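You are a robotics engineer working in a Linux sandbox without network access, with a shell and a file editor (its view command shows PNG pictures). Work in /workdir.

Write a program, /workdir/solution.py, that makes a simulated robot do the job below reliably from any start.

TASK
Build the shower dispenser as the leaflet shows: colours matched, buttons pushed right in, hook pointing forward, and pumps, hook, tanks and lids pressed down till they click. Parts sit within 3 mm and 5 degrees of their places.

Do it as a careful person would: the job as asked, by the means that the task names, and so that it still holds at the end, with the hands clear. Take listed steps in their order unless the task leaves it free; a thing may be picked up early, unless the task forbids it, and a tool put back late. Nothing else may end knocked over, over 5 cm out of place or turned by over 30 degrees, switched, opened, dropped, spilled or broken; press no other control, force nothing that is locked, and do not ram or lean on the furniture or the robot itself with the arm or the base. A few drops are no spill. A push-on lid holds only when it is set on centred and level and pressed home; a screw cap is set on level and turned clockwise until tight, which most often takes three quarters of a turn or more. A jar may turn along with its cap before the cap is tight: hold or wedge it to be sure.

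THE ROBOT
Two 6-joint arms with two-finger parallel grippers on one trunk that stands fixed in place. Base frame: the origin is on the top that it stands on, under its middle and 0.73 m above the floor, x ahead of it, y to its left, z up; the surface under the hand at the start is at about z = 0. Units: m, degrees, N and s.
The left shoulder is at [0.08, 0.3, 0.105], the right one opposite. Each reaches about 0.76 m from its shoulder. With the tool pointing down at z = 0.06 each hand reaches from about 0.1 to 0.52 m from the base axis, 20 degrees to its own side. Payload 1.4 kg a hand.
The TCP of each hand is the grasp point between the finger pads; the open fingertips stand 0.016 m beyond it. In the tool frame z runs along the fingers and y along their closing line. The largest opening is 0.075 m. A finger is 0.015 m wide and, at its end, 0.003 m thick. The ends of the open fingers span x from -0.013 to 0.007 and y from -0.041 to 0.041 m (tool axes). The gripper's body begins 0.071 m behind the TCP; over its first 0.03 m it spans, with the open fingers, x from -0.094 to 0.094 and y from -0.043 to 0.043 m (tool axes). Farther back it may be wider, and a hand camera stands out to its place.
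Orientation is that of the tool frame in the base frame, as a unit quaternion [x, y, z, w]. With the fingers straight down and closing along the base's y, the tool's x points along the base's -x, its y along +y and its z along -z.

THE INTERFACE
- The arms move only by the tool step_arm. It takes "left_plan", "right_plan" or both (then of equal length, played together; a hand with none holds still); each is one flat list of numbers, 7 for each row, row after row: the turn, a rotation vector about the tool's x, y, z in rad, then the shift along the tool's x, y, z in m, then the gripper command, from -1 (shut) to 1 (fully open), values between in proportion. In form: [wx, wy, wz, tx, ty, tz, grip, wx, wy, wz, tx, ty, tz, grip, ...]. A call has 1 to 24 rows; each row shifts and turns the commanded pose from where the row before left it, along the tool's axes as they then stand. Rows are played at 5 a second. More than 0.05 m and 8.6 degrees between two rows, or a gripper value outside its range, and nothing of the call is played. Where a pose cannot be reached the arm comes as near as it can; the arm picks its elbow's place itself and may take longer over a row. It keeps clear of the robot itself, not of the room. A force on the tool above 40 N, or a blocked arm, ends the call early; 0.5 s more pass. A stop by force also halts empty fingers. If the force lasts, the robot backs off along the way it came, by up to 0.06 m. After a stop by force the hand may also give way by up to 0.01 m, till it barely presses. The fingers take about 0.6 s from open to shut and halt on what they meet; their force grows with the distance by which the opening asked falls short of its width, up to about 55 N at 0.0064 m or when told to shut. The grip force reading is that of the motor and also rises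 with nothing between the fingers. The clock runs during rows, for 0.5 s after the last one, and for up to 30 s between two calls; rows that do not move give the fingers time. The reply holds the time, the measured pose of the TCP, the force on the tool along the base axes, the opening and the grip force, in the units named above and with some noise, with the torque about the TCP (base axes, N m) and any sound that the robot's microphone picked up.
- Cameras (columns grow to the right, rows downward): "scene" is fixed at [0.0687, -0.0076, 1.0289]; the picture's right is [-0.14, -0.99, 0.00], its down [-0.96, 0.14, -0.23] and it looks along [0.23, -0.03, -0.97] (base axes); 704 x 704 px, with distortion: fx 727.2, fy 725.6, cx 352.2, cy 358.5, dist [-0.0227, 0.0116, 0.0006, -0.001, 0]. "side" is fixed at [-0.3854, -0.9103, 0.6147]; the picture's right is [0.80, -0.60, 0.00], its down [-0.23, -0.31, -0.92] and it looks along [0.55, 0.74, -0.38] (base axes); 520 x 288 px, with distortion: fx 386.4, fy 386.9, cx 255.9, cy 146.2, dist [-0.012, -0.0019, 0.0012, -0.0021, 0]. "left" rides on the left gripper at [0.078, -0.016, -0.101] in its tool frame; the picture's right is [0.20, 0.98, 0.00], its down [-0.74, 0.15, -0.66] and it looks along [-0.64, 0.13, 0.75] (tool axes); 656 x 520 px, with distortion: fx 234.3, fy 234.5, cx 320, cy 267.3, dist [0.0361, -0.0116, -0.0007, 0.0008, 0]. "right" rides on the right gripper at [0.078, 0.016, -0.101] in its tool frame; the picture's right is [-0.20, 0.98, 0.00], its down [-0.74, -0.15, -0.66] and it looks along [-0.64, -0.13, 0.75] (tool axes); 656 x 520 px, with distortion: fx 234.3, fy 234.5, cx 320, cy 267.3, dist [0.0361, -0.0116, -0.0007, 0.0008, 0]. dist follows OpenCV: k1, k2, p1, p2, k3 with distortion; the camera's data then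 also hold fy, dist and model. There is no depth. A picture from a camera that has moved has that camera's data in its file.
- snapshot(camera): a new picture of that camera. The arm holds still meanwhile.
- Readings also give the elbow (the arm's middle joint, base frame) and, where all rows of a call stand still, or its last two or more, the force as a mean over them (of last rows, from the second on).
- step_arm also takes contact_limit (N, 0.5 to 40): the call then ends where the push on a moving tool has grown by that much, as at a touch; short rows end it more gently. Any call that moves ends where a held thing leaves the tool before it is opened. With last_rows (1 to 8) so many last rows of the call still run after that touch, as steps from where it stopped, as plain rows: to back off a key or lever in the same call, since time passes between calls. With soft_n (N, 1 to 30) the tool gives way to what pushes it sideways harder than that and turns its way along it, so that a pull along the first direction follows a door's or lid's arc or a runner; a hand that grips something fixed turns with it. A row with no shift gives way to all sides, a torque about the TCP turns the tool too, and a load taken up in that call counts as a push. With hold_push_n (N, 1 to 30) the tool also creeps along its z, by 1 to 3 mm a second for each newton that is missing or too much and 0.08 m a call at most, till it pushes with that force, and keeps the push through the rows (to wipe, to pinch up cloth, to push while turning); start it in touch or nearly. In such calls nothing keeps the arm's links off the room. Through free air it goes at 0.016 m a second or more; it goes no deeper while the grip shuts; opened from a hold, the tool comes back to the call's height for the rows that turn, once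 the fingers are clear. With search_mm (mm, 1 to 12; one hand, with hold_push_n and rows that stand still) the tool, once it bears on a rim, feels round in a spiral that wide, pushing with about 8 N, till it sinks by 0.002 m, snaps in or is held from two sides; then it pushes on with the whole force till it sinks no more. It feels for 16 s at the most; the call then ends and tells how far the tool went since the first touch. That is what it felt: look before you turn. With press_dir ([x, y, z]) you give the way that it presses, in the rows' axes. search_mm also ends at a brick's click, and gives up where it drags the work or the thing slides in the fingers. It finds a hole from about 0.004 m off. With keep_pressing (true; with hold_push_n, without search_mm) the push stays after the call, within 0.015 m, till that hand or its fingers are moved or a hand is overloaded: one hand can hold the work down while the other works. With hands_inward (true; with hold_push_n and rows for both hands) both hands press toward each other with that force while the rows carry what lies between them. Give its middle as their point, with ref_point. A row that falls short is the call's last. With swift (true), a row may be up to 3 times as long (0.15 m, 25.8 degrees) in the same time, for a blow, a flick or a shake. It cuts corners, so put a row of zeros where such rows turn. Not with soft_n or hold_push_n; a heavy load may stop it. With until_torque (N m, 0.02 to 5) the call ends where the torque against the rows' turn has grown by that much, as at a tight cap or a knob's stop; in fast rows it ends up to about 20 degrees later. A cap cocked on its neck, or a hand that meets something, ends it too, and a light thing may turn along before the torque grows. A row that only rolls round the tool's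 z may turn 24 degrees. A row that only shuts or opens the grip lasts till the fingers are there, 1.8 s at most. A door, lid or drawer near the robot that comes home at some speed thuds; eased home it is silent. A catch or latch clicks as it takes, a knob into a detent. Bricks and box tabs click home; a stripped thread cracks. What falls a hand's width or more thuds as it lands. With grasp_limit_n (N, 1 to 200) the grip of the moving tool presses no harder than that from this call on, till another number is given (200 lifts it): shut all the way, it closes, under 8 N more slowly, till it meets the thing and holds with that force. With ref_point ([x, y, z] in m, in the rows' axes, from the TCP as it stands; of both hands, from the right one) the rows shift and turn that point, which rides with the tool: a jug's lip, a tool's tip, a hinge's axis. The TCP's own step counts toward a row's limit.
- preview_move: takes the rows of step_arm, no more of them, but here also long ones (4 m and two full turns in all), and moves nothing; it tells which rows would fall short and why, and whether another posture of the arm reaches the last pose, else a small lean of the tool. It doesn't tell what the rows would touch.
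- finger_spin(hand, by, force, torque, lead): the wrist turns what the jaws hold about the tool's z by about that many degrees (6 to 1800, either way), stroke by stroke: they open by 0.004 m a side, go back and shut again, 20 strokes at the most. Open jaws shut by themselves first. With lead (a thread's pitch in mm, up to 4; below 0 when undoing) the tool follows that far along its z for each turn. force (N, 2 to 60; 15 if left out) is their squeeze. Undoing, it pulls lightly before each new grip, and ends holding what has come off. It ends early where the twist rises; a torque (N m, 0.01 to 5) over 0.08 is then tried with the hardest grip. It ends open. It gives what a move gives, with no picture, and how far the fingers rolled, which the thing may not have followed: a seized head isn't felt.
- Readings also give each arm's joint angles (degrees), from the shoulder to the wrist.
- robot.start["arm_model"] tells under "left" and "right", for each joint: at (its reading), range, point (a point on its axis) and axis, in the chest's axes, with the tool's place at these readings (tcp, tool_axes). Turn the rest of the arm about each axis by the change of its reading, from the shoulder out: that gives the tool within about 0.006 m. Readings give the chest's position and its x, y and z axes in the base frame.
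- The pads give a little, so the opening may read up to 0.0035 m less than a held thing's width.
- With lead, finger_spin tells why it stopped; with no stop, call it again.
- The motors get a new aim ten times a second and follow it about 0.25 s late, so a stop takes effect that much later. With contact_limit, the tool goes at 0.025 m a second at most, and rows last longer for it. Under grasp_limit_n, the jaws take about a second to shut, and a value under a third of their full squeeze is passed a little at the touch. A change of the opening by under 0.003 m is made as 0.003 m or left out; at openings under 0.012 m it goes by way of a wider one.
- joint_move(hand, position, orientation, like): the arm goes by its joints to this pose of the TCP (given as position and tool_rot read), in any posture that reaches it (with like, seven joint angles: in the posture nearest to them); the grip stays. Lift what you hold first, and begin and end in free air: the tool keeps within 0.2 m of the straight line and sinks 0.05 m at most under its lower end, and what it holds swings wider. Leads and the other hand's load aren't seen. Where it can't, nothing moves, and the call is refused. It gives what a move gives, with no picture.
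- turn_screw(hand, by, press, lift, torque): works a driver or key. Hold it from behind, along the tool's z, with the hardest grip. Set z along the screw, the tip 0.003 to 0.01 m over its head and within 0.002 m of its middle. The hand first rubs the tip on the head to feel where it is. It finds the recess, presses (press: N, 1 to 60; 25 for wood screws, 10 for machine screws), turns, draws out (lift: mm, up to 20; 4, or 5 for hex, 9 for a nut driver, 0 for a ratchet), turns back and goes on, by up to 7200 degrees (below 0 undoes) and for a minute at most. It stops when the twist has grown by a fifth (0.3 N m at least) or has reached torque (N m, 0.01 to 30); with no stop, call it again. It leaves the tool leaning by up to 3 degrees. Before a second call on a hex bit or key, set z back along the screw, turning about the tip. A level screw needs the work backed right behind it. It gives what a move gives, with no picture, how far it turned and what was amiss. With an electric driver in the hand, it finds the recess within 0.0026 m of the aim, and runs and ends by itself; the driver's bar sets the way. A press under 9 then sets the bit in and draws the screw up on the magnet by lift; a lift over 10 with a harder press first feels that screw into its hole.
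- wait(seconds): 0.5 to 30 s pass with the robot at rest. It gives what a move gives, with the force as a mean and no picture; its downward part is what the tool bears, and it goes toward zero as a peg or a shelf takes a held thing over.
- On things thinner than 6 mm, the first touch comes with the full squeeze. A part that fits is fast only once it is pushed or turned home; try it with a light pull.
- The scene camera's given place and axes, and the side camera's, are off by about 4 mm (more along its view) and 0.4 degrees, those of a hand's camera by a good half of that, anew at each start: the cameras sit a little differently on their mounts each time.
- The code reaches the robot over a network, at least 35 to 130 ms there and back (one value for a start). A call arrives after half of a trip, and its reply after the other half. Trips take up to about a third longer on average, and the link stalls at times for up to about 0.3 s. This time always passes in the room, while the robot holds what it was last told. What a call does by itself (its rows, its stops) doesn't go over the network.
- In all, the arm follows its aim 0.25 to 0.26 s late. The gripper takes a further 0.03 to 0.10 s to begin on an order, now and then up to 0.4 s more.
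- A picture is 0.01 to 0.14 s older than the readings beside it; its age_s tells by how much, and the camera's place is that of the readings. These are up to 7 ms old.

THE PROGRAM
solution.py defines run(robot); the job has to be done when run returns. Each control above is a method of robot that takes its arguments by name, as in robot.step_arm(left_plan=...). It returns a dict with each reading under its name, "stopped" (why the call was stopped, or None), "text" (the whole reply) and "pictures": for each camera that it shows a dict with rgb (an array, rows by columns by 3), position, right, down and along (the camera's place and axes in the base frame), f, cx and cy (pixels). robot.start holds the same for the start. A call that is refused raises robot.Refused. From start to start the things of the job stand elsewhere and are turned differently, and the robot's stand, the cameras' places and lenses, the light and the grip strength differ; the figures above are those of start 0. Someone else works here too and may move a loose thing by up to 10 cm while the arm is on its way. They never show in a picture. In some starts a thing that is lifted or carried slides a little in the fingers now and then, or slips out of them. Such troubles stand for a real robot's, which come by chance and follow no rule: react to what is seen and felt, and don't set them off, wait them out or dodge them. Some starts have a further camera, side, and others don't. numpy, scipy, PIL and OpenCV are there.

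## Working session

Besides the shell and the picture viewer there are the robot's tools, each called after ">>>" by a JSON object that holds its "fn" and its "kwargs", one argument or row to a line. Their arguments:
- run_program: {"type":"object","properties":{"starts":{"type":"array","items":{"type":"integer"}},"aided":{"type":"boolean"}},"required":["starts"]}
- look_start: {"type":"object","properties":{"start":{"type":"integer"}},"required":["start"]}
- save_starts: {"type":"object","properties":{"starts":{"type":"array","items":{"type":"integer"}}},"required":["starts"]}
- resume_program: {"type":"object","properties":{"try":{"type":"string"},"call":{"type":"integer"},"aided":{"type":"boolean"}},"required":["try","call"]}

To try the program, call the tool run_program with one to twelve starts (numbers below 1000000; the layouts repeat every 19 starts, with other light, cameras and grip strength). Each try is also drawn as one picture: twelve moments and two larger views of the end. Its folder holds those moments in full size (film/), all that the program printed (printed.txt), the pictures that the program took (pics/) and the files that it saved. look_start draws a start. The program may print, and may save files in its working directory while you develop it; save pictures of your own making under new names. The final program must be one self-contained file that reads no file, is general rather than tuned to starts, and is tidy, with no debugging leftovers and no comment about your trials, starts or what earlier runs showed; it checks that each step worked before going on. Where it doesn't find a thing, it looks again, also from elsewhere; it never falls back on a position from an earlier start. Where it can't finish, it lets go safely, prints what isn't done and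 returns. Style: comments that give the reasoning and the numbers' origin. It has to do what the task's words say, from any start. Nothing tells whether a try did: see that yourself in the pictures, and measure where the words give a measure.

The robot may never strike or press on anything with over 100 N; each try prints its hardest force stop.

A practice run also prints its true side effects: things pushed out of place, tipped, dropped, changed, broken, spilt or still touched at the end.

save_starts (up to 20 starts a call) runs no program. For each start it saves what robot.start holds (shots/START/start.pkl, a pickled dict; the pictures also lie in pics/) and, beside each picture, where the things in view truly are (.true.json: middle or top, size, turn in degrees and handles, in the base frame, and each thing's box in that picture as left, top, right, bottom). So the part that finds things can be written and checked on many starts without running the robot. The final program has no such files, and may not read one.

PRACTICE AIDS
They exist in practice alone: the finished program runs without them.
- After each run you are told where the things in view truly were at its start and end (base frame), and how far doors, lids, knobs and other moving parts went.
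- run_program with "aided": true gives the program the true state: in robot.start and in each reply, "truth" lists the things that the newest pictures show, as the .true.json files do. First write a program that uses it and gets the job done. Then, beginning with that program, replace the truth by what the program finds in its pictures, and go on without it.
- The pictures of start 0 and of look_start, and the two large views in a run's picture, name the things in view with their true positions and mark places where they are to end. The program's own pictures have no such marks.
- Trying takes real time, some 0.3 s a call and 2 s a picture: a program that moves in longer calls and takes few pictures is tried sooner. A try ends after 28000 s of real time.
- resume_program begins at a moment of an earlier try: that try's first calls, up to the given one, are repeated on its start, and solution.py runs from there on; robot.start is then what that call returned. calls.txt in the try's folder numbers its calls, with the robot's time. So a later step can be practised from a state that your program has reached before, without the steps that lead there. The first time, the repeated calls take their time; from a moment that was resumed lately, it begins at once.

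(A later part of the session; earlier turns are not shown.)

```bash
cd /workdir; ls; cat dev/trace.py; cat dev/build.py; wc -l src/*
```

```text
dev
pics
runs
shots
solution.py
src
start0
v
import os,pickle,time,traceback,functools
from rec import Rec
np.set_printoptions(suppress=True,linewidth=200,precision=2)
def sixs(v): return '['+' '.join('%5.2f'%a for a in np.r_[v[:3]/DEG,v[3:]/MM])+']'
_tr=[None,None]
def T(*a):
    r=_tr[1]; line=('%4d %6.1f '%(r.n,r.time) if r is not None else '')+' '.join(str(x) for x in a)
    if _tr[0] is None: print(line)
    else: _tr[0].write(line+'\n'); _tr[0].flush()
def wrap(cls,name,before=None,after=None):
    f=getattr(cls,name)
    @functools.wraps(f)
    def g(*a,**k):
        c=before(*a,**k) if before else None; t=time.process_time()
        r=f(*a,**k)
        if after: after(r,c,time.process_time()-t,*a,**k)
        return r
    setattr(cls,name,g)
_loc=[]
wrap(Bench,'locate',after=lambda r,c,t,*a:_loc.append(r))
wrap(Job,'register',before=lambda s,arm,v:(_loc.clear(),arm.tool())[1],after=lambda r,c,t,s,arm,v:T('  reg',arm.hand,r,'%.2f/%d x%d'%(_loc[-1].score,_loc[-1].count,len(_loc)),sixs(untwist(inverse(c)@arm.tool())),'%.1fs'%t))
def true_of(p,P):
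    """the true entry nearest to pose P, with its centre in the program's frame"""
    R=_tr[1]
    if R is None or not R.truth: return None
    nm={'pump':'pump unit','hook':'flannel hook'}.get(p.kind.name)
    c=[t for t in R.truth if t['name']==nm or (p.colour and t['name'].startswith(p.colour) and t['name'].endswith(p.kind.name))]
    B=[t for t in R.start['truth'] if t['name']=='dispenser body'][0]['centre']
    ctr=carry(inverse(_job[0].bench.body)@P,np.array([[-0.0125,0,0.0015]])*(p.kind is HOOK))[0]
    c=[(np.array(t['centre'])-[B[0],B[1],0],t) for t in c]
    if not c: return None
    x,t=min(c,key=lambda a:length(a[0]-ctr))
    return 'true %s tilt %s yaw %s, est-true %s'%(np.round(x/MM),t['tilt'],t['yaw'],np.round((ctr-x)/MM,1))
_job=[None]
def rel(P): return sixs(untwist(inverse(_job[0].bench.body)@P))
def pstr(P): P=inverse(_job[0].bench.body)@P; return '%s up%s'%(np.round(P[:3,3]/MM),np.round(P[2,:3],2))
wrap(Job,'find_in_hand',before=lambda s,arm,v,f:arm.grasp,after=lambda r,c,t,s,arm,v,f:T('  hand %.2f/%d'%(s.debug.score,s.debug.count),sixs(untwist(shift(-PAD*Z)@inverse(arm.grasp)@c@shift(PAD*Z))),'gap %.1f'%(arm.gap/MM)))
wrap(Job,'look',after=lambda r,c,t,s,arm,*a,**k:arm.part is not None and T('   ',true_of(arm.part,arm.tool()@inverse(arm.grasp))))
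wrap(Arm,'settle',before=lambda s,*a:_tr[1].n,after=lambda r,c,t,s,g,b,ax,p,w:T('  settle x%d'%(_tr[1].n-c),'%.1f'%(s.aside(g,ax,p)/MM),sixs(untwist(inverse(g)@s.tool()))))
wrap(Arm,'nose_in',after=lambda r,c,t,s,g,*a:T('  glide',(s.tool()[:3,3]-g[:3,3])/MM,'F',s.force))
wrap(Arm,'set_fingers',after=lambda r,c,t,s,g,**k:T('  fingers %.1f -> %.1f'%(g/MM,s.gap/MM),_tr[1].last[s.hand+'_grip_force']))
wrap(Plan,'pick',after=lambda r,c,t,s,*a,**k:T(' pick',s.part.name,pstr(s.part.pose),'cost %.1f'%r[0],r[1].hand,'lean %.0f'%(np.arccos(np.clip(-r[2][2,2],-1,1))/DEG),'w%.0f'%(s.kind.widths[r[3]]/MM),'%.1fs'%t,true_of(s.part,s.part.pose)))
wrap(Plan,'place',after=lambda r,c,t,s,arm:T(' place','SEAT%.0f'%(r.depth/MM) if r.seat is not None else 'stage',pstr(r.pose),'lean %.0f'%(np.arccos(np.clip(-(r.pose@arm.grasp)[2,2],-1,1))/DEG)))
wrap(Bench,'review',after=lambda r,c,t,s,v,close:T('  review',close,'lost',[p.name for p in r],'missing',[p.name for p in s.parts if p.pose is None and not p.held],'%.1fs'%t))
def odd(r):
    return ' | '.join(l for l in r['text'].split('\n') if not l.startswith(('time','left_','right_','chest','left joints','right joints','truth','stops so far','head pan')))
wrap(Arm,'take',after=lambda r,c,t,s,rep:odd(rep) and _tr[1] is not None and T('  TEXT',odd(rep)[:400]))
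def save_state(job,arm=None):
    R=job.robot; parts=job.bench.parts
    os.makedirs('st',exist_ok=True); st=dict(arm=None if arm is None else job.arms.index(arm),scene=job.scene,rng=job.rng,bench={k:v for k,v in vars(job.bench).items() if k!='parts'},
        parts=[{k:v for k,v in vars(p).items() if k not in('kind','shape','debug')} for p in parts],
        arms=[{k:(parts.index(v) if k=='part' and v is not None else v) for k,v in vars(a).items() if k!='robot'} for a in job.arms],start=R.start.get('truth'))
    pickle.dump(st,open('st/%s_%d.pkl'%('state' if arm is None else 'look',R.n),'wb'))
def load_state(R,path):
    st=pickle.load(open(path,'rb')); job=Job.__new__(Job); job.robot=R; job.bench=Bench(); job.scene=st['scene']; job.rng=st['rng']; job.searches=job.setbacks=0
    vars(job.bench).update(st['bench'])
    for p,d in zip(job.bench.parts,st['parts']): vars(p).update(d)
    job.arms=[]
    for d in st['arms']:
        a=Arm.__new__(Arm); a.pops=a.unseen=a.landings=0; vars(a).update(d); a.robot=R
        if a.part is not None: a.part=job.bench.parts[a.part]
        job.arms.append(a)
    for a,o in zip(job.arms,job.arms[::-1]): a.neighbour=o.outline(o.parked)
    R.start=dict(R.start,truth=st['start']); _job[0]=job; job.looker=None if st.get('arm') is None else job.arms[st['arm']]
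    return job
wrap(Job,'look',before=lambda s,arm,*a,**k:save_state(s,arm))
wrap(Arm,'bear',after=lambda r,c,t,s,g,w,p,F:T('  bear %.0f'%length(F),(carry(s.tool(),p[None])-carry(g,p[None]))[0]/MM,'F',s.force,'lag %.1f'%(abs(s.aim-s.q).max()/DEG)))
wrap(Job,'measure',after=lambda r,c,t,s,p,v:T('  measure %.1f %.2f/%d'%(r/MM,s.debug.score,s.debug.count),sixs(untwist(inverse(p.seat)@p.pose)),true_of(p,p.pose)))
wrap(Job,'sink',before=lambda s,arm,st,*a:T(' gate',sixs(untwist(inverse(shift(st.out*(st.depth+3*MM))@a[0]@inverse(arm.grasp))@arm.tool()@inverse(arm.grasp)))),after=lambda r,c,t,s,arm,st,*a:T(' sink',r,((arm.tool()@inverse(arm.grasp))[:3,3]-st.pose[:3,3])/MM))
wrap(Job,'best_push',after=lambda r,c,t,s,p:T(' push',p.name,r.arm.hand,'cost %.1f lean %.0f'%(r.cost,between(r.tool[:3,2],-Z)/DEG),'%.1fs'%t))
wrap(Job,'look_at',before=lambda s,spot,*a:T(' look_at',np.round(carry(inverse(s.bench.body),spot[None])[0]/MM)))
wrap(Job,'pursue',before=lambda s,plan,cost:cost+plan.part.attempts>7 and T(' unblock',plan.part.name,'%.1f'%cost))
wrap(Job,'shove',before=lambda s,p,arm,poses,by:T('SHOVE',p.name,pstr(p.pose),arm.hand,by/MM))
wrap(Bench,'on_top',after=lambda r,c,t,s,v,p:T(' on_top',p.name,p.pose is not None,s.debug and '%.2f/%d %s'%(s.debug.score,s.debug.count,pstr(s.debug.pose)),true_of(p,s.debug.pose)))
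wrap(Part,'arrive',after=lambda r,c,t,s:T('HOME',s.name,true_of(s,s.pose)))
wrap(Job,'report',before=lambda s,tr:T('TROUBLE',tr,'' if isinstance(tr,Trouble) else traceback.format_exc()))
wrap(Job,'advance',before=lambda s,w:(save_state(s),T('ADVANCE',[p.name for p in w])))
import glob,sys
src=''.join(open(f).read() for f in sorted(glob.glob('/workdir/src/*.py')))
if len(sys.argv)>1: src+='\n\nimport sys; sys.path.insert(0,"/workdir/dev")\n'+open('/workdir/dev/trace.py').read()+'\n'+open('/workdir/dev/'+sys.argv[1]).read()
open('/workdir/solution.py','w').write(src); print(len(src.splitlines()),'lines')
   164 src/a_geometry.py
   202 src/b_shapes.py
   272 src/c_vision.py
   103 src/d_space.py
   122 src/e_kit.py
   295 src/f_bench.py
   245 src/g_arm.py
   261 src/h_plan.py
   618 src/i_job.py
  2282 total
```

```bash
cd /workdir; cat src/i_job.py
```

```text
# --------------------------------------------------------------------------
# The job.
# --------------------------------------------------------------------------

SURE = 0.5   # the body scores 0.6 to 0.9 where it is truly found,
HELD = 0.37  # and a part in the fingers 0.4 or more
WORKSPACE = ([-140, -120, 0], [150, 130, 100])  # nothing is laid aside before or behind the body
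ALOFT = [box([100, -900, 0], [900, 900, 125])]  # kept clear while tall parts may stand anywhere


class Job:
    def __init__(self, robot):
        self.robot, self.bench, self.rng = robot, Bench(), np.random.default_rng(0)
        self.arms = [Arm(robot, hand) for hand in SIDE]
        for arm, other in zip(self.arms, self.arms[::-1]):
            arm.neighbour = other.outline(other.parked)
        self.scene = given_pose(robot.start["pictures"]["scene"])
        self.searches = self.setbacks = 0

    # ----- Getting about

    def boxes(self, arm, *without):
        return self.bench.obstacles(*without) + [one for other in self.arms if other is not arm
                                                 for one in other.outline(other.q)]

    def move(self, arm, goal, extra=()):
        boxes, load = self.boxes(arm) + list(extra), arm.load()
        for _ in range(3):
            way = route(arm.wanted, goal, lambda q: arm.gaps(q, arm.opening, boxes, load), self.rng)
            if way is not None:
                return arm.travel(way[1:])
        raise Trouble(f"the {arm.hand} arm finds no free way")

    def clear_start(self):
        """The fingers may start round the top of a standing tank: first straight up."""
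        for arm in self.arms:
            lifts = arm.solve(shift(np.arange(0, 0.05, 0.005)[:, None] * Z) @ arm.tool())
            arm.follow(lifts[limit_gap(lifts) >= min(limit_gap(arm.q), DEG) - 1e-6])
            arm.travel([READY, arm.parked])

    def viewpoints(self, arm, target, count, extra=()):
        """Postures, unlike each other, that show a point to the hand's camera from 15 to 28 cm."""
        draws = self.rng.normal(size=(8000, 7))
        along = unit(draws[:, :3] * [0.6, 0.6, 0.2] + [0.4, 0, -1])
        right = unit(np.cross(along, draws[:, 3:6]))
        eye = target - along * self.rng.uniform(0.15, 0.28, (len(draws), 1))
        # The fingers fill the picture's lower half, so the point is put above the middle.
        cameras = rigid(np.stack([right, np.cross(along, right), along], -1), eye) @ about(X, -0.3 + 0.08 * draws[:, 6])
        q = arm.solve(cameras @ inverse(arm.mount))
        in_sight = box_gaps(np.linspace(eye, target, 20, axis=1), 0, self.bench.fixtures()).min(-1) > 0
        q = q[in_sight & (limit_gap(q) > 8 * DEG)]
        q = q[arm.gaps(q, FULL_GAP, self.boxes(arm) + list(extra)).min(-1) > 0.03]
        if not len(q):
            return []
        chosen = [q[length(q - np.median(q, 0)).argmin()]]
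        while len(chosen) < count:
            chosen.append(q[length((q[:, None] - chosen) * LEVER).min(1).argmax()])
        return chosen

    # ----- Looking

    def picture(self, camera):
        return self.robot.snapshot(camera=camera)["pictures"][camera]

    @staticmethod
    def hold_view(arm, view, tool):
        """Put a hand's view at a pose of its tool, with the fingers and their load in the way."""
        view.pose, view.solids = tool @ arm.mount, placed(finger_shape(arm.gap), tool)
        if arm.part is not None:
            view.solids += placed(arm.part.shape, tool @ inverse(arm.grasp), 3 * MM)

    def register(self, arm, view):
        """Correct what is known of an arm's errors by the bench in its camera's view."""
        sigma, best = arm.uncertainty(), None
        near = np.clip(1.5 * sigma, spread(0.5, 2), spread(1.5, 6))  # how far one fit reaches
        lost = (sigma > near).any()
        for attempt in range(40 if lost else 6):
            errors = self.rng.multivariate_normal(np.zeros(15), arm.doubt) * min(attempt / 4, 1)
            tool = arm.tool() @ twist(arm.slopes() @ errors + near * self.rng.normal(size=6) * (attempt > 0))
            self.hold_view(arm, view, tool)
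            found = self.bench.locate(view, near, tool)
            if found.count > (40 if lost else 12) and (best is None or found.merit > best[0].merit):
                best = found, self.bench.body @ inverse(found.pose) @ tool
            if best is not None and best[0].score > SURE + 0.15:
                break
        # Seen from low down, the body's shaded front scores 0.4. That will do where little is in doubt.
        good = best is not None and best[0].score > (SURE if lost or best[0].count < 60 else 0.37)
        if good:
            self.hold_view(arm, view, best[1])
            found = self.bench.locate(view, spread(0.5, 2), best[1])
            arm.learn(self.bench.body @ inverse(found.pose) @ best[1], found.weight)
        self.hold_view(arm, view, arm.tool())
        return good

    def look(self, arm, doubtful=False):
        view = View(self.picture(arm.hand), arm.mount)
        self.register(arm, view)
        if arm.part is not None:
            self.find_in_hand(arm, view, doubtful)
        return view

    def find_in_hand(self, arm, view, doubtful):
        """Between flat pads a part can only slide, and turn about the closing line."""
        tool, solids, chrome = arm.tool(), self.bench.solids(), arm.part.shape.chrome
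        view.solids = placed(finger_shape(arm.gap), tool)
        # Glare may wash a face's colour out, and chrome shows only faint steps in brightness.
        view.blind = np.maximum(view.blind, 0.8 if chrome else 0.6)
        guess, pads = tool @ inverse(arm.grasp), tool @ shift(PAD * Z)

        def near(pose, degrees, millimetres):
            sigma = spread([0.6, degrees, 0.6], [millimetres, 0.4, millimetres])
            return fit([view], arm.part.shape, pose, sigma, pads, solids)

        def lead(one):
            """The farther a part would have slipped, the better it must fit there."""
            far, turn = apart(inverse(guess) @ pads, inverse(one.pose) @ pads)
            need = (0.08 if chrome else 0.04) + (far / MM + turn / DEG) * (0.001 if doubtful else 0.005)
            return min(one.score - best.score, (one.merit - best.merit) / best.count) - need

        best = near(guess, 0.4 if chrome else 1.3, 1.2)  # mirror images would turn chrome by 2 degrees a look
        # It may have been taken askew, or have slipped; but the few edges of a hidden part fit anything.
        in_sight = best.count > 0.6 * len(view.edges(arm.part.shape, guess)[0])
        if in_sight:
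            angles = np.arange(-45, 46, 5) if doubtful or best.score < SURE + 0.05 else np.arange(-12, 13, 3)
            spots = self.rng.normal(size=(len(angles), 3)) * 4 * MM
            if best.score < HELD:  # then the pads may be on any spot of it
                angles = np.tile(angles, 9)
                anywhere = self.rng.uniform(-1, 1, (len(angles) - len(spots), 3)) * arm.part.kind.half
                spots = np.vstack([spots, carry(inverse(pads) @ guess, anywhere)])
            slipped = pads @ about(Y, angles * DEG) @ shift(-spots * [1, 0, 1]) @ inverse(pads)
            rough = sorted((near(one @ guess, 4, 5) for one in slipped), key=lead)
            found = max((near(one.pose, 3, 2.5) for one in rough[-4:]), key=lead)
            if found.score > SURE and lead(found) > 0:
                best = found
        self.debug = best
        if best.score > HELD:
            arm.grasp, arm.unseen = inverse(best.pose) @ tool, 0
        else:
            arm.unseen += in_sight
        self.hold_view(arm, view, tool)

    def calibrate(self, arm):
        """Find the camera's place by the fingers, then the arm's errors by the body."""
        # Until then the hand may be 3 cm off, so it stays above the tallest part.
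        mount, fingers, good = arm.mount, [], 0
        for q in self.viewpoints(arm, self.bench.body[:3, 3] + (DECK + 1) * MM * Z, 8, ALOFT):
            self.move(arm, q, ALOFT)
            picture = self.picture(arm.hand)
            fingers.append(View(picture, mount))
            found = fit(fingers, finger_shape(arm.gap), np.eye(4), spread(0.25, [1.7, 1.7, 3]), mount)
            arm.mount = inverse(found.pose) @ mount
            good += self.register(arm, View(picture, mount))
            if good == 4:
                return self.move(arm, arm.parked, ALOFT)
        raise Trouble(f"the {arm.hand} camera does not find the dispenser body")

    def scene_view(self):
        view = View(self.picture("scene"), self.scene)
        for arm in self.arms:
            for pose, half in arm.outline(arm.q):  # an elbow may be 2 cm from where it is read
                view.foreign |= view.outline(box_corners(pose, half + 20 * MM))
        return view

    def find_bench(self):
        view = self.scene_view()
        if not self.bench.find_body(view):
            raise Trouble("the dispenser body is not to be seen")
        # The body, standing level on the table, fixes the frame that all else is measured in.
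        found = self.bench.locate(view, spread(0.5, [5, 5, 8]), view.pose)
        self.scene = view.pose = self.bench.body @ inverse(found.pose) @ view.pose
        self.bench.find_surroundings(view)

    def park(self, but=None):
        for arm in self.arms:
            if arm is not but and not arm.is_parked():
                self.move(arm, arm.parked)

    def survey(self):
        self.park()
        view = self.scene_view()
        self.bench.review(view, False)
        return view

    def look_at(self, spot, number=1, extra=()):
        """The view from one of a spot's viewpoints, with the nearer hand that has any."""
        for arm in sorted(self.arms, key=lambda arm: length(arm.stand - spot)):
            self.park(but=arm)
            for q in self.viewpoints(arm, spot, number, extra)[-1:]:
                self.move(arm, q, extra)
                if arm.opening < FULL_GAP:
                    arm.set_fingers(FULL_GAP)
                yield self.look(arm)
                return

    def search(self, wanted):
        """Seek parts with the hands' cameras, each time from other sides."""
        bench, scene = self.bench, self.survey()
        self.searches += 1
        # One that has been handled may have dropped into its seat, or beside it.
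        for part in (part for part in wanted if part.handled and part.pose is None):
            for seat in bench.seats(part):
                face = seat[:3, 3] - 1.1 * seat[:3, :3] @ part.kind.nose
                there = [(seat @ pose, half) for pose, half in part.kind.boxes]
                for view in self.look_at(face, self.searches, ALOFT + there):
                    found = bench.in_seat(view, part, seat)
                    if found.score - bench.mistrust(part, seat) > 0.35 and found.count > 12:
                        part.seat, part.pose = seat, found.pose
            if part.pose is None:
                bench.on_top(scene, part)
        # The board is gone over in ten fields, first those that the scene camera sees least of.
        fields = carry(bench.body, np.mgrid[-80:66:145, -300:301:150, 25:26].reshape(3, -1).T * MM)
        around = np.mgrid[-70:71:14, -70:71:14, 0:1].reshape(3, -1).T * MM
        for field in sorted(fields, key=lambda field: scene.sees(field + around, bench.solids()).mean()):
            if any(part.pose is None for part in wanted):
                for view in self.look_at(field, self.searches, ALOFT):
                    bench.review(view, True)

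    def lose(self, part, why):
        if part.pose is not None:
            self.bench.ghosts.append((part.kind.name, part.pose[:3, 3]))
        part.pose = part.seat = None
        raise Trouble(f"the {part.name} {why}")

    # ----- Taking and putting

    def hover(self, arm, station, tool, load=NO_LOAD):
        """A pose over another in which the arm has room to come and go."""
        poses = shift((station.clear(tool) + np.arange(0, 0.1, 0.01)[:, None]) * station.out) @ tool
        q = arm.solve(poses)
        within = np.minimum.accumulate(limit_gap(q)) > 2 * DEG
        within[0] = True
        room = arm.gaps(q[within], arm.opening, station.boxes, load).min(-1)
        return poses[np.minimum(room, 20 * MM).argmax()]

    @staticmethod
    @contextlib.contextmanager
    def way_out(arm, *poses):
        """At close quarters, trouble first takes the hand back by these poses."""
        try:
            yield
        except Trouble:
            with contextlib.suppress(Trouble):
                arm.ease()
                if arm.part is None and arm.opening == 0 and arm.gap > 3 * MM:
                    arm.set_fingers(arm.gap + OPENING)
            for pose in poses:
                with contextlib.suppress(Trouble):
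                    arm.glide(pose, 5 * MM)
            raise

    def fetch(self, plan):
        """Bring a hand over the part, look again, and plan again until the hand is in place."""
        part, arm = plan.part, None
        for _ in range(5):
            cost, chosen, tool, number, here = plan.pick(near=arm)
            if not np.isfinite(cost):
                raise Trouble(f"there is no way to take the {part.name}")
            width, off = part.kind.widths[number], inverse(chosen.tool()) @ tool
            if chosen is arm and across(off[:3, 3], arm.tool()[2, :3]) < 15 * MM \
                    and length(untwist(off)[:3]) < 15 * DEG:
                break
            arm = chosen
            self.park(but=arm)
            arm.opening = here.opening(arm, tool, width)
            self.move(arm, arm.solve(self.hover(arm, here, tool)))
            if part in self.bench.review(self.look(arm), True):
                self.lose(part, "is not where it was")
        else:
            raise Trouble(f"the {part.name} looks different each time")

        arm.opening = here.opening(arm, tool, width)
        with self.way_out(arm, shift(here.clear(tool) * Z) @ tool):
            arm.settle(shift((here.clear(tool) - 15 * MM) * Z) @ tool, 15 * MM * Z, Z, PAD * Z, 1.3 * MM)
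            arm.glide(tool, 6 * MM)
            miss = untwist(inverse(tool) @ arm.tool())
            arm.set_fingers(0)
            if not -5 * MM < arm.gap - width < 3 * MM:
                raise Trouble(f"the fingers did not close on the {part.name}")
            if part.kind is BUTTON and width > 30 * MM:  # the pads give by 0.7 mm
                felt = (36 if arm.gap < 36.3 * MM else 38) * MM
                part.pose = part.pose @ turns(4)[int(abs(felt - width) > MM)]
                part.bias, width = 1, felt
            # The pads centre and square the part, so only the rest of the miss stays.
            arm.grasp = inverse(part.pose) @ tool @ twist(miss * [0, 1, 0, 1, 0, 1])
            arm.part, arm.width, arm.taken_at, arm.unseen, arm.landings = part, width, tool, 0, 0
            part.pose, part.held, part.handled = None, True, True
            arm.glide(self.hover(arm, here, tool, arm.load()))
        self.look(arm, doubtful=self.bench.may_lean(part, here.pose))
< truncated lines 291-329 >
...      part, tool = arm.part, station.pose @ arm.grasp
        # If it lands too soon in two places, it lies otherwise in the fingers than it seems.
        arm.landings += 1
        lower = arm.glide if arm.landings < 3 else arm.nose_in
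        with self.way_out(arm, shift(station.clear(tool) * Z) @ tool):
            lower(shift(8 * MM * Z) @ tool, 8 * MM)
            lower(shift(-2 * MM * Z) @ tool, 3 * MM)
            self.let_go(arm, station)
        part.pose = station.pose

    def insert(self, arm, station):
        """Peck at the seat until the part sinks in: line it up, go in lightly, else lift it off."""
        part, kind, out, pose = arm.part, arm.part.kind, station.out, station.pose
        clearance = station.depth + 3 * MM
        back = station.lead[0] - out * clearance
        back *= min(1, 14 * MM / length(back))
        side = np.cross(out, station.seat[:3, 1])
        clicks, grasp = arm.clicks, arm.grasp
        with self.way_out(arm, *(shift(np.vstack([out * clearance, station.lead])) @ pose @ grasp)):
            for lead in station.lead[-2::-1]:
                arm.glide(shift(lead) @ pose @ grasp)
            for peck in range(9):
                # Should the camera mislead, later pecks go round its aim, 137 degrees apart.
                nudge = spin(out * peck * 137 * DEG)[:3, :3] @ side * 0.4 * kind.slack * max(peck - 1, 0) ** 0.5
                goal = shift(nudge) @ pose
                for _ in range(3):
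                    gate = shift(out * clearance) @ goal @ arm.grasp
                    nose = carry(inverse(arm.grasp), kind.nose[None])[0]
                    arm.settle(gate, back, out, nose, 0.4 * kind.slack)
                    self.check_hold(arm, grasp)
                    aside = arm.aside(shift(out * clearance) @ goal @ arm.grasp, out, nose)
                    if aside < 0.6 * kind.slack:
                        break
                if aside > 2 * kind.slack:
                    raise Trouble(f"the {part.name} cannot be lined up")
                if self.sink(arm, station, goal @ arm.grasp, nose):
                    part.seat, part.presses, part.felt = station.seat, 0, 0
                    self.let_go(arm, station)
                    if arm.clicks > clicks and kind is not BUTTON:
                        part.arrive()
                    return
                arm.glide(shift(out * clearance) @ goal @ arm.grasp, 4 * MM)
            raise Trouble(f"the {part.name} does not go into its seat")

    def sink(self, arm, station, goal, nose):
        """Go in with a few newtons. Tells whether the part is deep enough to stay."""
        def short():
            end = carry(arm.tool() @ inverse(arm.grasp), kind.nose[None]) - carry(station.pose, kind.nose[None])
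            return end[0] @ station.out

        kind = arm.part.kind
        arm.nose_in(goal, 2.5 * MM)
        for force in (4, 7, 10) if kind is LID else (4, 7):  # a lid is a tight fit from the start
            # A button that has caught at the mouth would wedge there and lift the light body.
            if short() > 2 * MM and (kind is not BUTTON or short() < station.depth - 6 * MM):
                arm.bear(goal, -station.out, nose, force * slanted(-station.out))
        arm.ease()
        self.check_hold(arm, arm.grasp)
        beside = arm.aside(station.pose @ arm.grasp, station.out, carry(inverse(arm.grasp), kind.nose[None])[0])
        return station.depth - short() > kind.stays and beside < kind.slack + 2.5 * MM

    def check_hold(self, arm, grasp):
        """Look. The room at a seat was reckoned for a grasp, and does not allow for another."""
        self.look(arm)
        far, turn = apart(grasp, arm.grasp)
        if far > 6 * MM or turn > 9 * DEG or arm.unseen > 1:
            raise Trouble(f"the {arm.part.name} has shifted in the fingers")

    # ----- Pressing home

    def measure(self, part, view):
        """By how much a part stands proud of its seat."""
        found = self.bench.in_seat(view, part, part.seat)
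        self.debug = found
        if found.score > 0.3:
            part.pose = found.pose
        elif found.count > 12 and part.kind is not HOOK:  # that one is too faint to be sure of
            self.lose(part, "is not in its seat")
        return (part.seat[:3, 3] - part.pose[:3, 3]) @ part.seat[:3, :3] @ part.kind.way

    def best_push(self, part):
        """An arm that is out already is worth something."""
        return min((Push(arm, part.kind, part.seat, self.bench.obstacles(part)) for arm in self.arms),
                   key=lambda push: push.cost + 0.5 * push.arm.is_parked())

    def press(self, part):
        """Look how a part sits, and push it in harder step by step until it clicks."""
        push = self.best_push(part)
        if not np.isfinite(push.cost):
            raise Trouble(f"there is no room to press the {part.name}")
        arm, slides = push.arm, part.kind is BUTTON
        self.park(but=arm)
        arm.opening = push.gap + 5 * MM * (push.gap > 0)
        self.move(arm, arm.solve(push.before(push.rise)))
        proud = max(self.measure(part, self.look(arm)), 0)
        # A button has no catch: it is home if it is seen there after a push. The camera
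        # errs by about 1 mm, so the more pushes there were, the more is put down to that.
        if slides and part.presses and proud < min(1 + part.presses / 2, 2.8) * MM:
            return part.arrive()
        if not slides and part.presses > 2 and max(proud, part.felt) < 2.8 * MM:
            print(f"The {part.name} is down, but no click was heard.")
            return part.arrive()
        if part.kind in (TANK, LID) and part.presses > 1 and part.felt > 3.5 * MM:  # caught on something
            part.seat = None
            return self.convey(Plan(self.bench, self.arms, part, keep_free=[]))
        part.presses += 1
        # The robot stops at a reading of 40 N, to which some 46 N are commanded.
        forces = LIGHT * np.linspace(0.6, min(part.presses, 3), 2) if slides else (10, 18, 25, 31, 37, 43, 49)
        clicks = arm.clicks
        try:
            with self.way_out(arm, push.before(push.rise)):
                arm.settle(push.before(push.rise - 18 * MM if push.width else proud + 5 * MM),
                           -15 * MM * push.way, push.way, push.point, 1.2 * MM)
                if push.width:
                    arm.glide(push.before(proud), 5 * MM)
                    arm.set_fingers(0)
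                    if arm.gap < push.width - 6 * MM:
                        self.lose(part, "is not felt in its seat")
                arm.nose_in(push.tool, 3 * MM)
                for force in forces:
                    if arm.clicks == clicks or part.jolted:  # then the click may be of the part beneath
                        beyond = arm.bear(push.tool, push.way, push.point, force * slanted(push.way))
                        part.felt = -beyond if force == forces[0] else part.felt
                        if beyond > (6 + force / 4) * MM:  # the arm flexes by 0.12 mm for each newton
                            self.lose(part, "is not felt in its seat")
                arm.ease()
                if push.width:
                    arm.set_fingers(push.gap)
                arm.glide(push.before(push.rise), 6 * MM)
        finally:
            if arm.clicks > clicks and part.seat is not None and not slides:
                part.arrive()

    def inspect(self):
        """The later work may have jolted a button, as nothing holds them in."""
        for view in self.look_at(carry(self.bench.body, np.array([[-60, BAY["pink"], 50]]) * MM)[0]):
            for part in self.bench.of(BUTTON):
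                part.home, part.presses = False, 0
                if self.measure(part, view) < 1.8 * MM:
                    part.arrive()

    # ----- The order of work

    def pursue(self, plan, cost):
        """Follow a plan; or first lay a neighbour aside or shove the part clear, if that comes cheaper."""
        part, choices = plan.part, [(min(cost, 99) + plan.part.attempts, self.convey, plan)]
        if choices[0][0] < 4 * REGRASP + 1:
            return self.convey(plan)
        places = np.array([part.pose] + self.bench.seats(part))[:, :3, 3] * [1, 1, 0]
        keep_free = [box([-100, -100, 0], [100, 100, 100], shift(place)) for place in places]
        keep_free.append(box(*WORKSPACE, self.bench.body))
        barred = slice(1) if np.isfinite(plan.held).any() else slice(1, None)  # its own place, or its seats
        for other in self.bench.others(part):
            distances = length(places - other.pose[:3, 3] * [1, 1, 0])
            if other.seat is None and distances.min() < 0.15:
                eased = Plan(self.bench, self.arms, part, plan.keep_free, other).pick()[0]
                if (distances[barred] < 0.12).any():  # it may be one of two that are in the way
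                    eased = min(eased, 50 + 100 * distances[barred].min())
                if eased + REGRASP < cost:
                    aside = Plan(self.bench, self.arms, other, keep_free)
                    choices.append((eased + REGRASP + aside.pick()[0], self.convey, aside))
        if min(choice[0] for choice in choices) > SHOVE + REGRASP:
            cost, *stroke = plan.shove()
            choices.append((cost + SHOVE, self.shove, part, *stroke))
        _, action, *arguments = min(choices, key=lambda choice: choice[0])
        action(*arguments)

    def advance(self, waiting):
        """Bring one of the parts of the present step nearer to being home."""
        for part in waiting:
            if part.seat is not None:
                part.attempts += 1
                return self.press(part)
        self.survey()
        if any(part.pose is None for part in waiting):
            self.search(waiting)
            if any(part.seat is not None for part in waiting):
                return
        plans = [Plan(self.bench, self.arms, part) for part in waiting if part.pose is not None]
        if not plans:
            raise Trouble(f"the {waiting[0].name} is not to be found")
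        # Between two others, the middle tank would have little room and be hard to see: it goes first.
        cost, plan = min(((plan.pick()[0], plan) for plan in plans),
                         key=lambda one: one[0] + one[1].part.attempts - 4 * (one[1].part.name == "pink tank"))
        plan.part.attempts += 1
        if not np.isfinite(cost) and plan.part.attempts % 2:  # it may lie otherwise than it seems from afar
            for view in self.look_at(plan.part.pose[:3, 3], plan.part.attempts // 2 + 1, ALOFT):
                if plan.part in self.bench.review(view, True):
                    self.lose(plan.part, "is not where it seemed to be")
            return
        self.pursue(plan, cost)

    def convey(self, plan):
        for _ in range(4):
            if self.deliver(plan, self.fetch(plan)) in plan.goals:
                break
            plan = Plan(self.bench, self.arms, plan.part, plan.keep_free)

    def make_way(self, part):
        """Lay a part aside if the tanks, once they stand, would bar the hands from it."""
        if part.pose is not None and part.seat is None:
            tanks = box([-20, -78, DECK], [35, 104, 170], self.bench.body)
            fixed = self.bench.obstacles(*(other for other in self.bench.parts if other.seat is None))
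            now, later = (Station(part.kind, part.pose, fixed + more).costs(self.arms).min() for more in ([], [tanks]))
            if later > min(now, SHOVE) + 2 * REGRASP:
                plan = Plan(self.bench, self.arms, part, [box(*WORKSPACE, self.bench.body)])
                self.pursue(plan, plan.pick()[0])

    def recover(self):
        """Empty the hands: what has slipped out is looked for anew, what is held is laid down."""
        for arm in self.arms:
            part = arm.part
            if part is not None and arm.gap < arm.width - 6 * MM:
                arm.part, part.held = None, False
            elif part is not None:
                self.bench.review(self.look(arm), True)
                self.deliver(Plan(self.bench, self.arms, part, keep_free=[]), arm)

    def heed_pops(self):
        """A pop does not tell which catch has let go, so all that can be got at are pressed again."""
        for arm in self.arms:
            for part in self.bench.uppermost() if arm.pops else ():
                part.home, part.jolted, part.presses = False, True, 0 if part.kind is BUTTON else 2
            arm.pops = 0

    def attempt(self, step, *arguments):
        """Tells whether a step went well. After many setbacks the job is given up."""
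        try:
            self.recover()
            step(*arguments)
            return True
        except Exception as trouble:  # also a refused call, or sums that fail on an odd picture
            self.report(trouble)
            self.setbacks += 1
            if self.setbacks > 20:
                raise Trouble("there were too many setbacks") from trouble
            return False

    def persist(self, step, *arguments):
        while not self.attempt(step, *arguments):
            pass

    def undone(self, steps=STEPS):
        self.heed_pops()
        return [part for kind in steps for part in self.bench.of(kind) if not part.home]

    def build(self, steps):
        """Work on the earliest of these steps that is not done."""
        while undone := self.undone(steps):
            waiting = [part for part in undone if part.kind is undone[0].kind]
            if min(part.attempts for part in waiting) > 15:
                raise Trouble(f"the {waiting[0].name} does not go home")
            self.attempt(self.advance, waiting)

    def begin(self):
        self.clear_start()
        self.persist(self.find_bench)
        for arm in self.arms:
            self.persist(self.calibrate, arm)
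        self.attempt(self.search, self.bench.parts)  # what is not known cannot be steered clear of

    def work(self):
        self.begin()
        self.build(STEPS[:STEPS.index(TANK)])
        for part in 3 * self.bench.parts:  # again, in case of a setback or a neighbour in the way
            self.attempt(self.make_way, part)
        self.build(STEPS)
        self.attempt(self.inspect)
        self.build(STEPS)

    def finish(self):
        """Lay down what is still held, take the hands clear, and tell how the work stands."""
        for step in (self.recover, self.recover, self.park, self.park) if self.bench.body is not None else ():
            with contextlib.suppress(Trouble, self.robot.Refused):
                step()
        undone = ", ".join(part.name for part in self.undone())
        print(f"Not done: {undone}." if undone else "All parts are in their places.")

    def report(self, trouble):
        print(f"Setback: {trouble}.")


def run(robot):
    job = Job(robot)
    try:
        job.work()
    except Trouble as trouble:
        print(f"Stopped, as {trouble}.")
    finally:
        job.finish()
```

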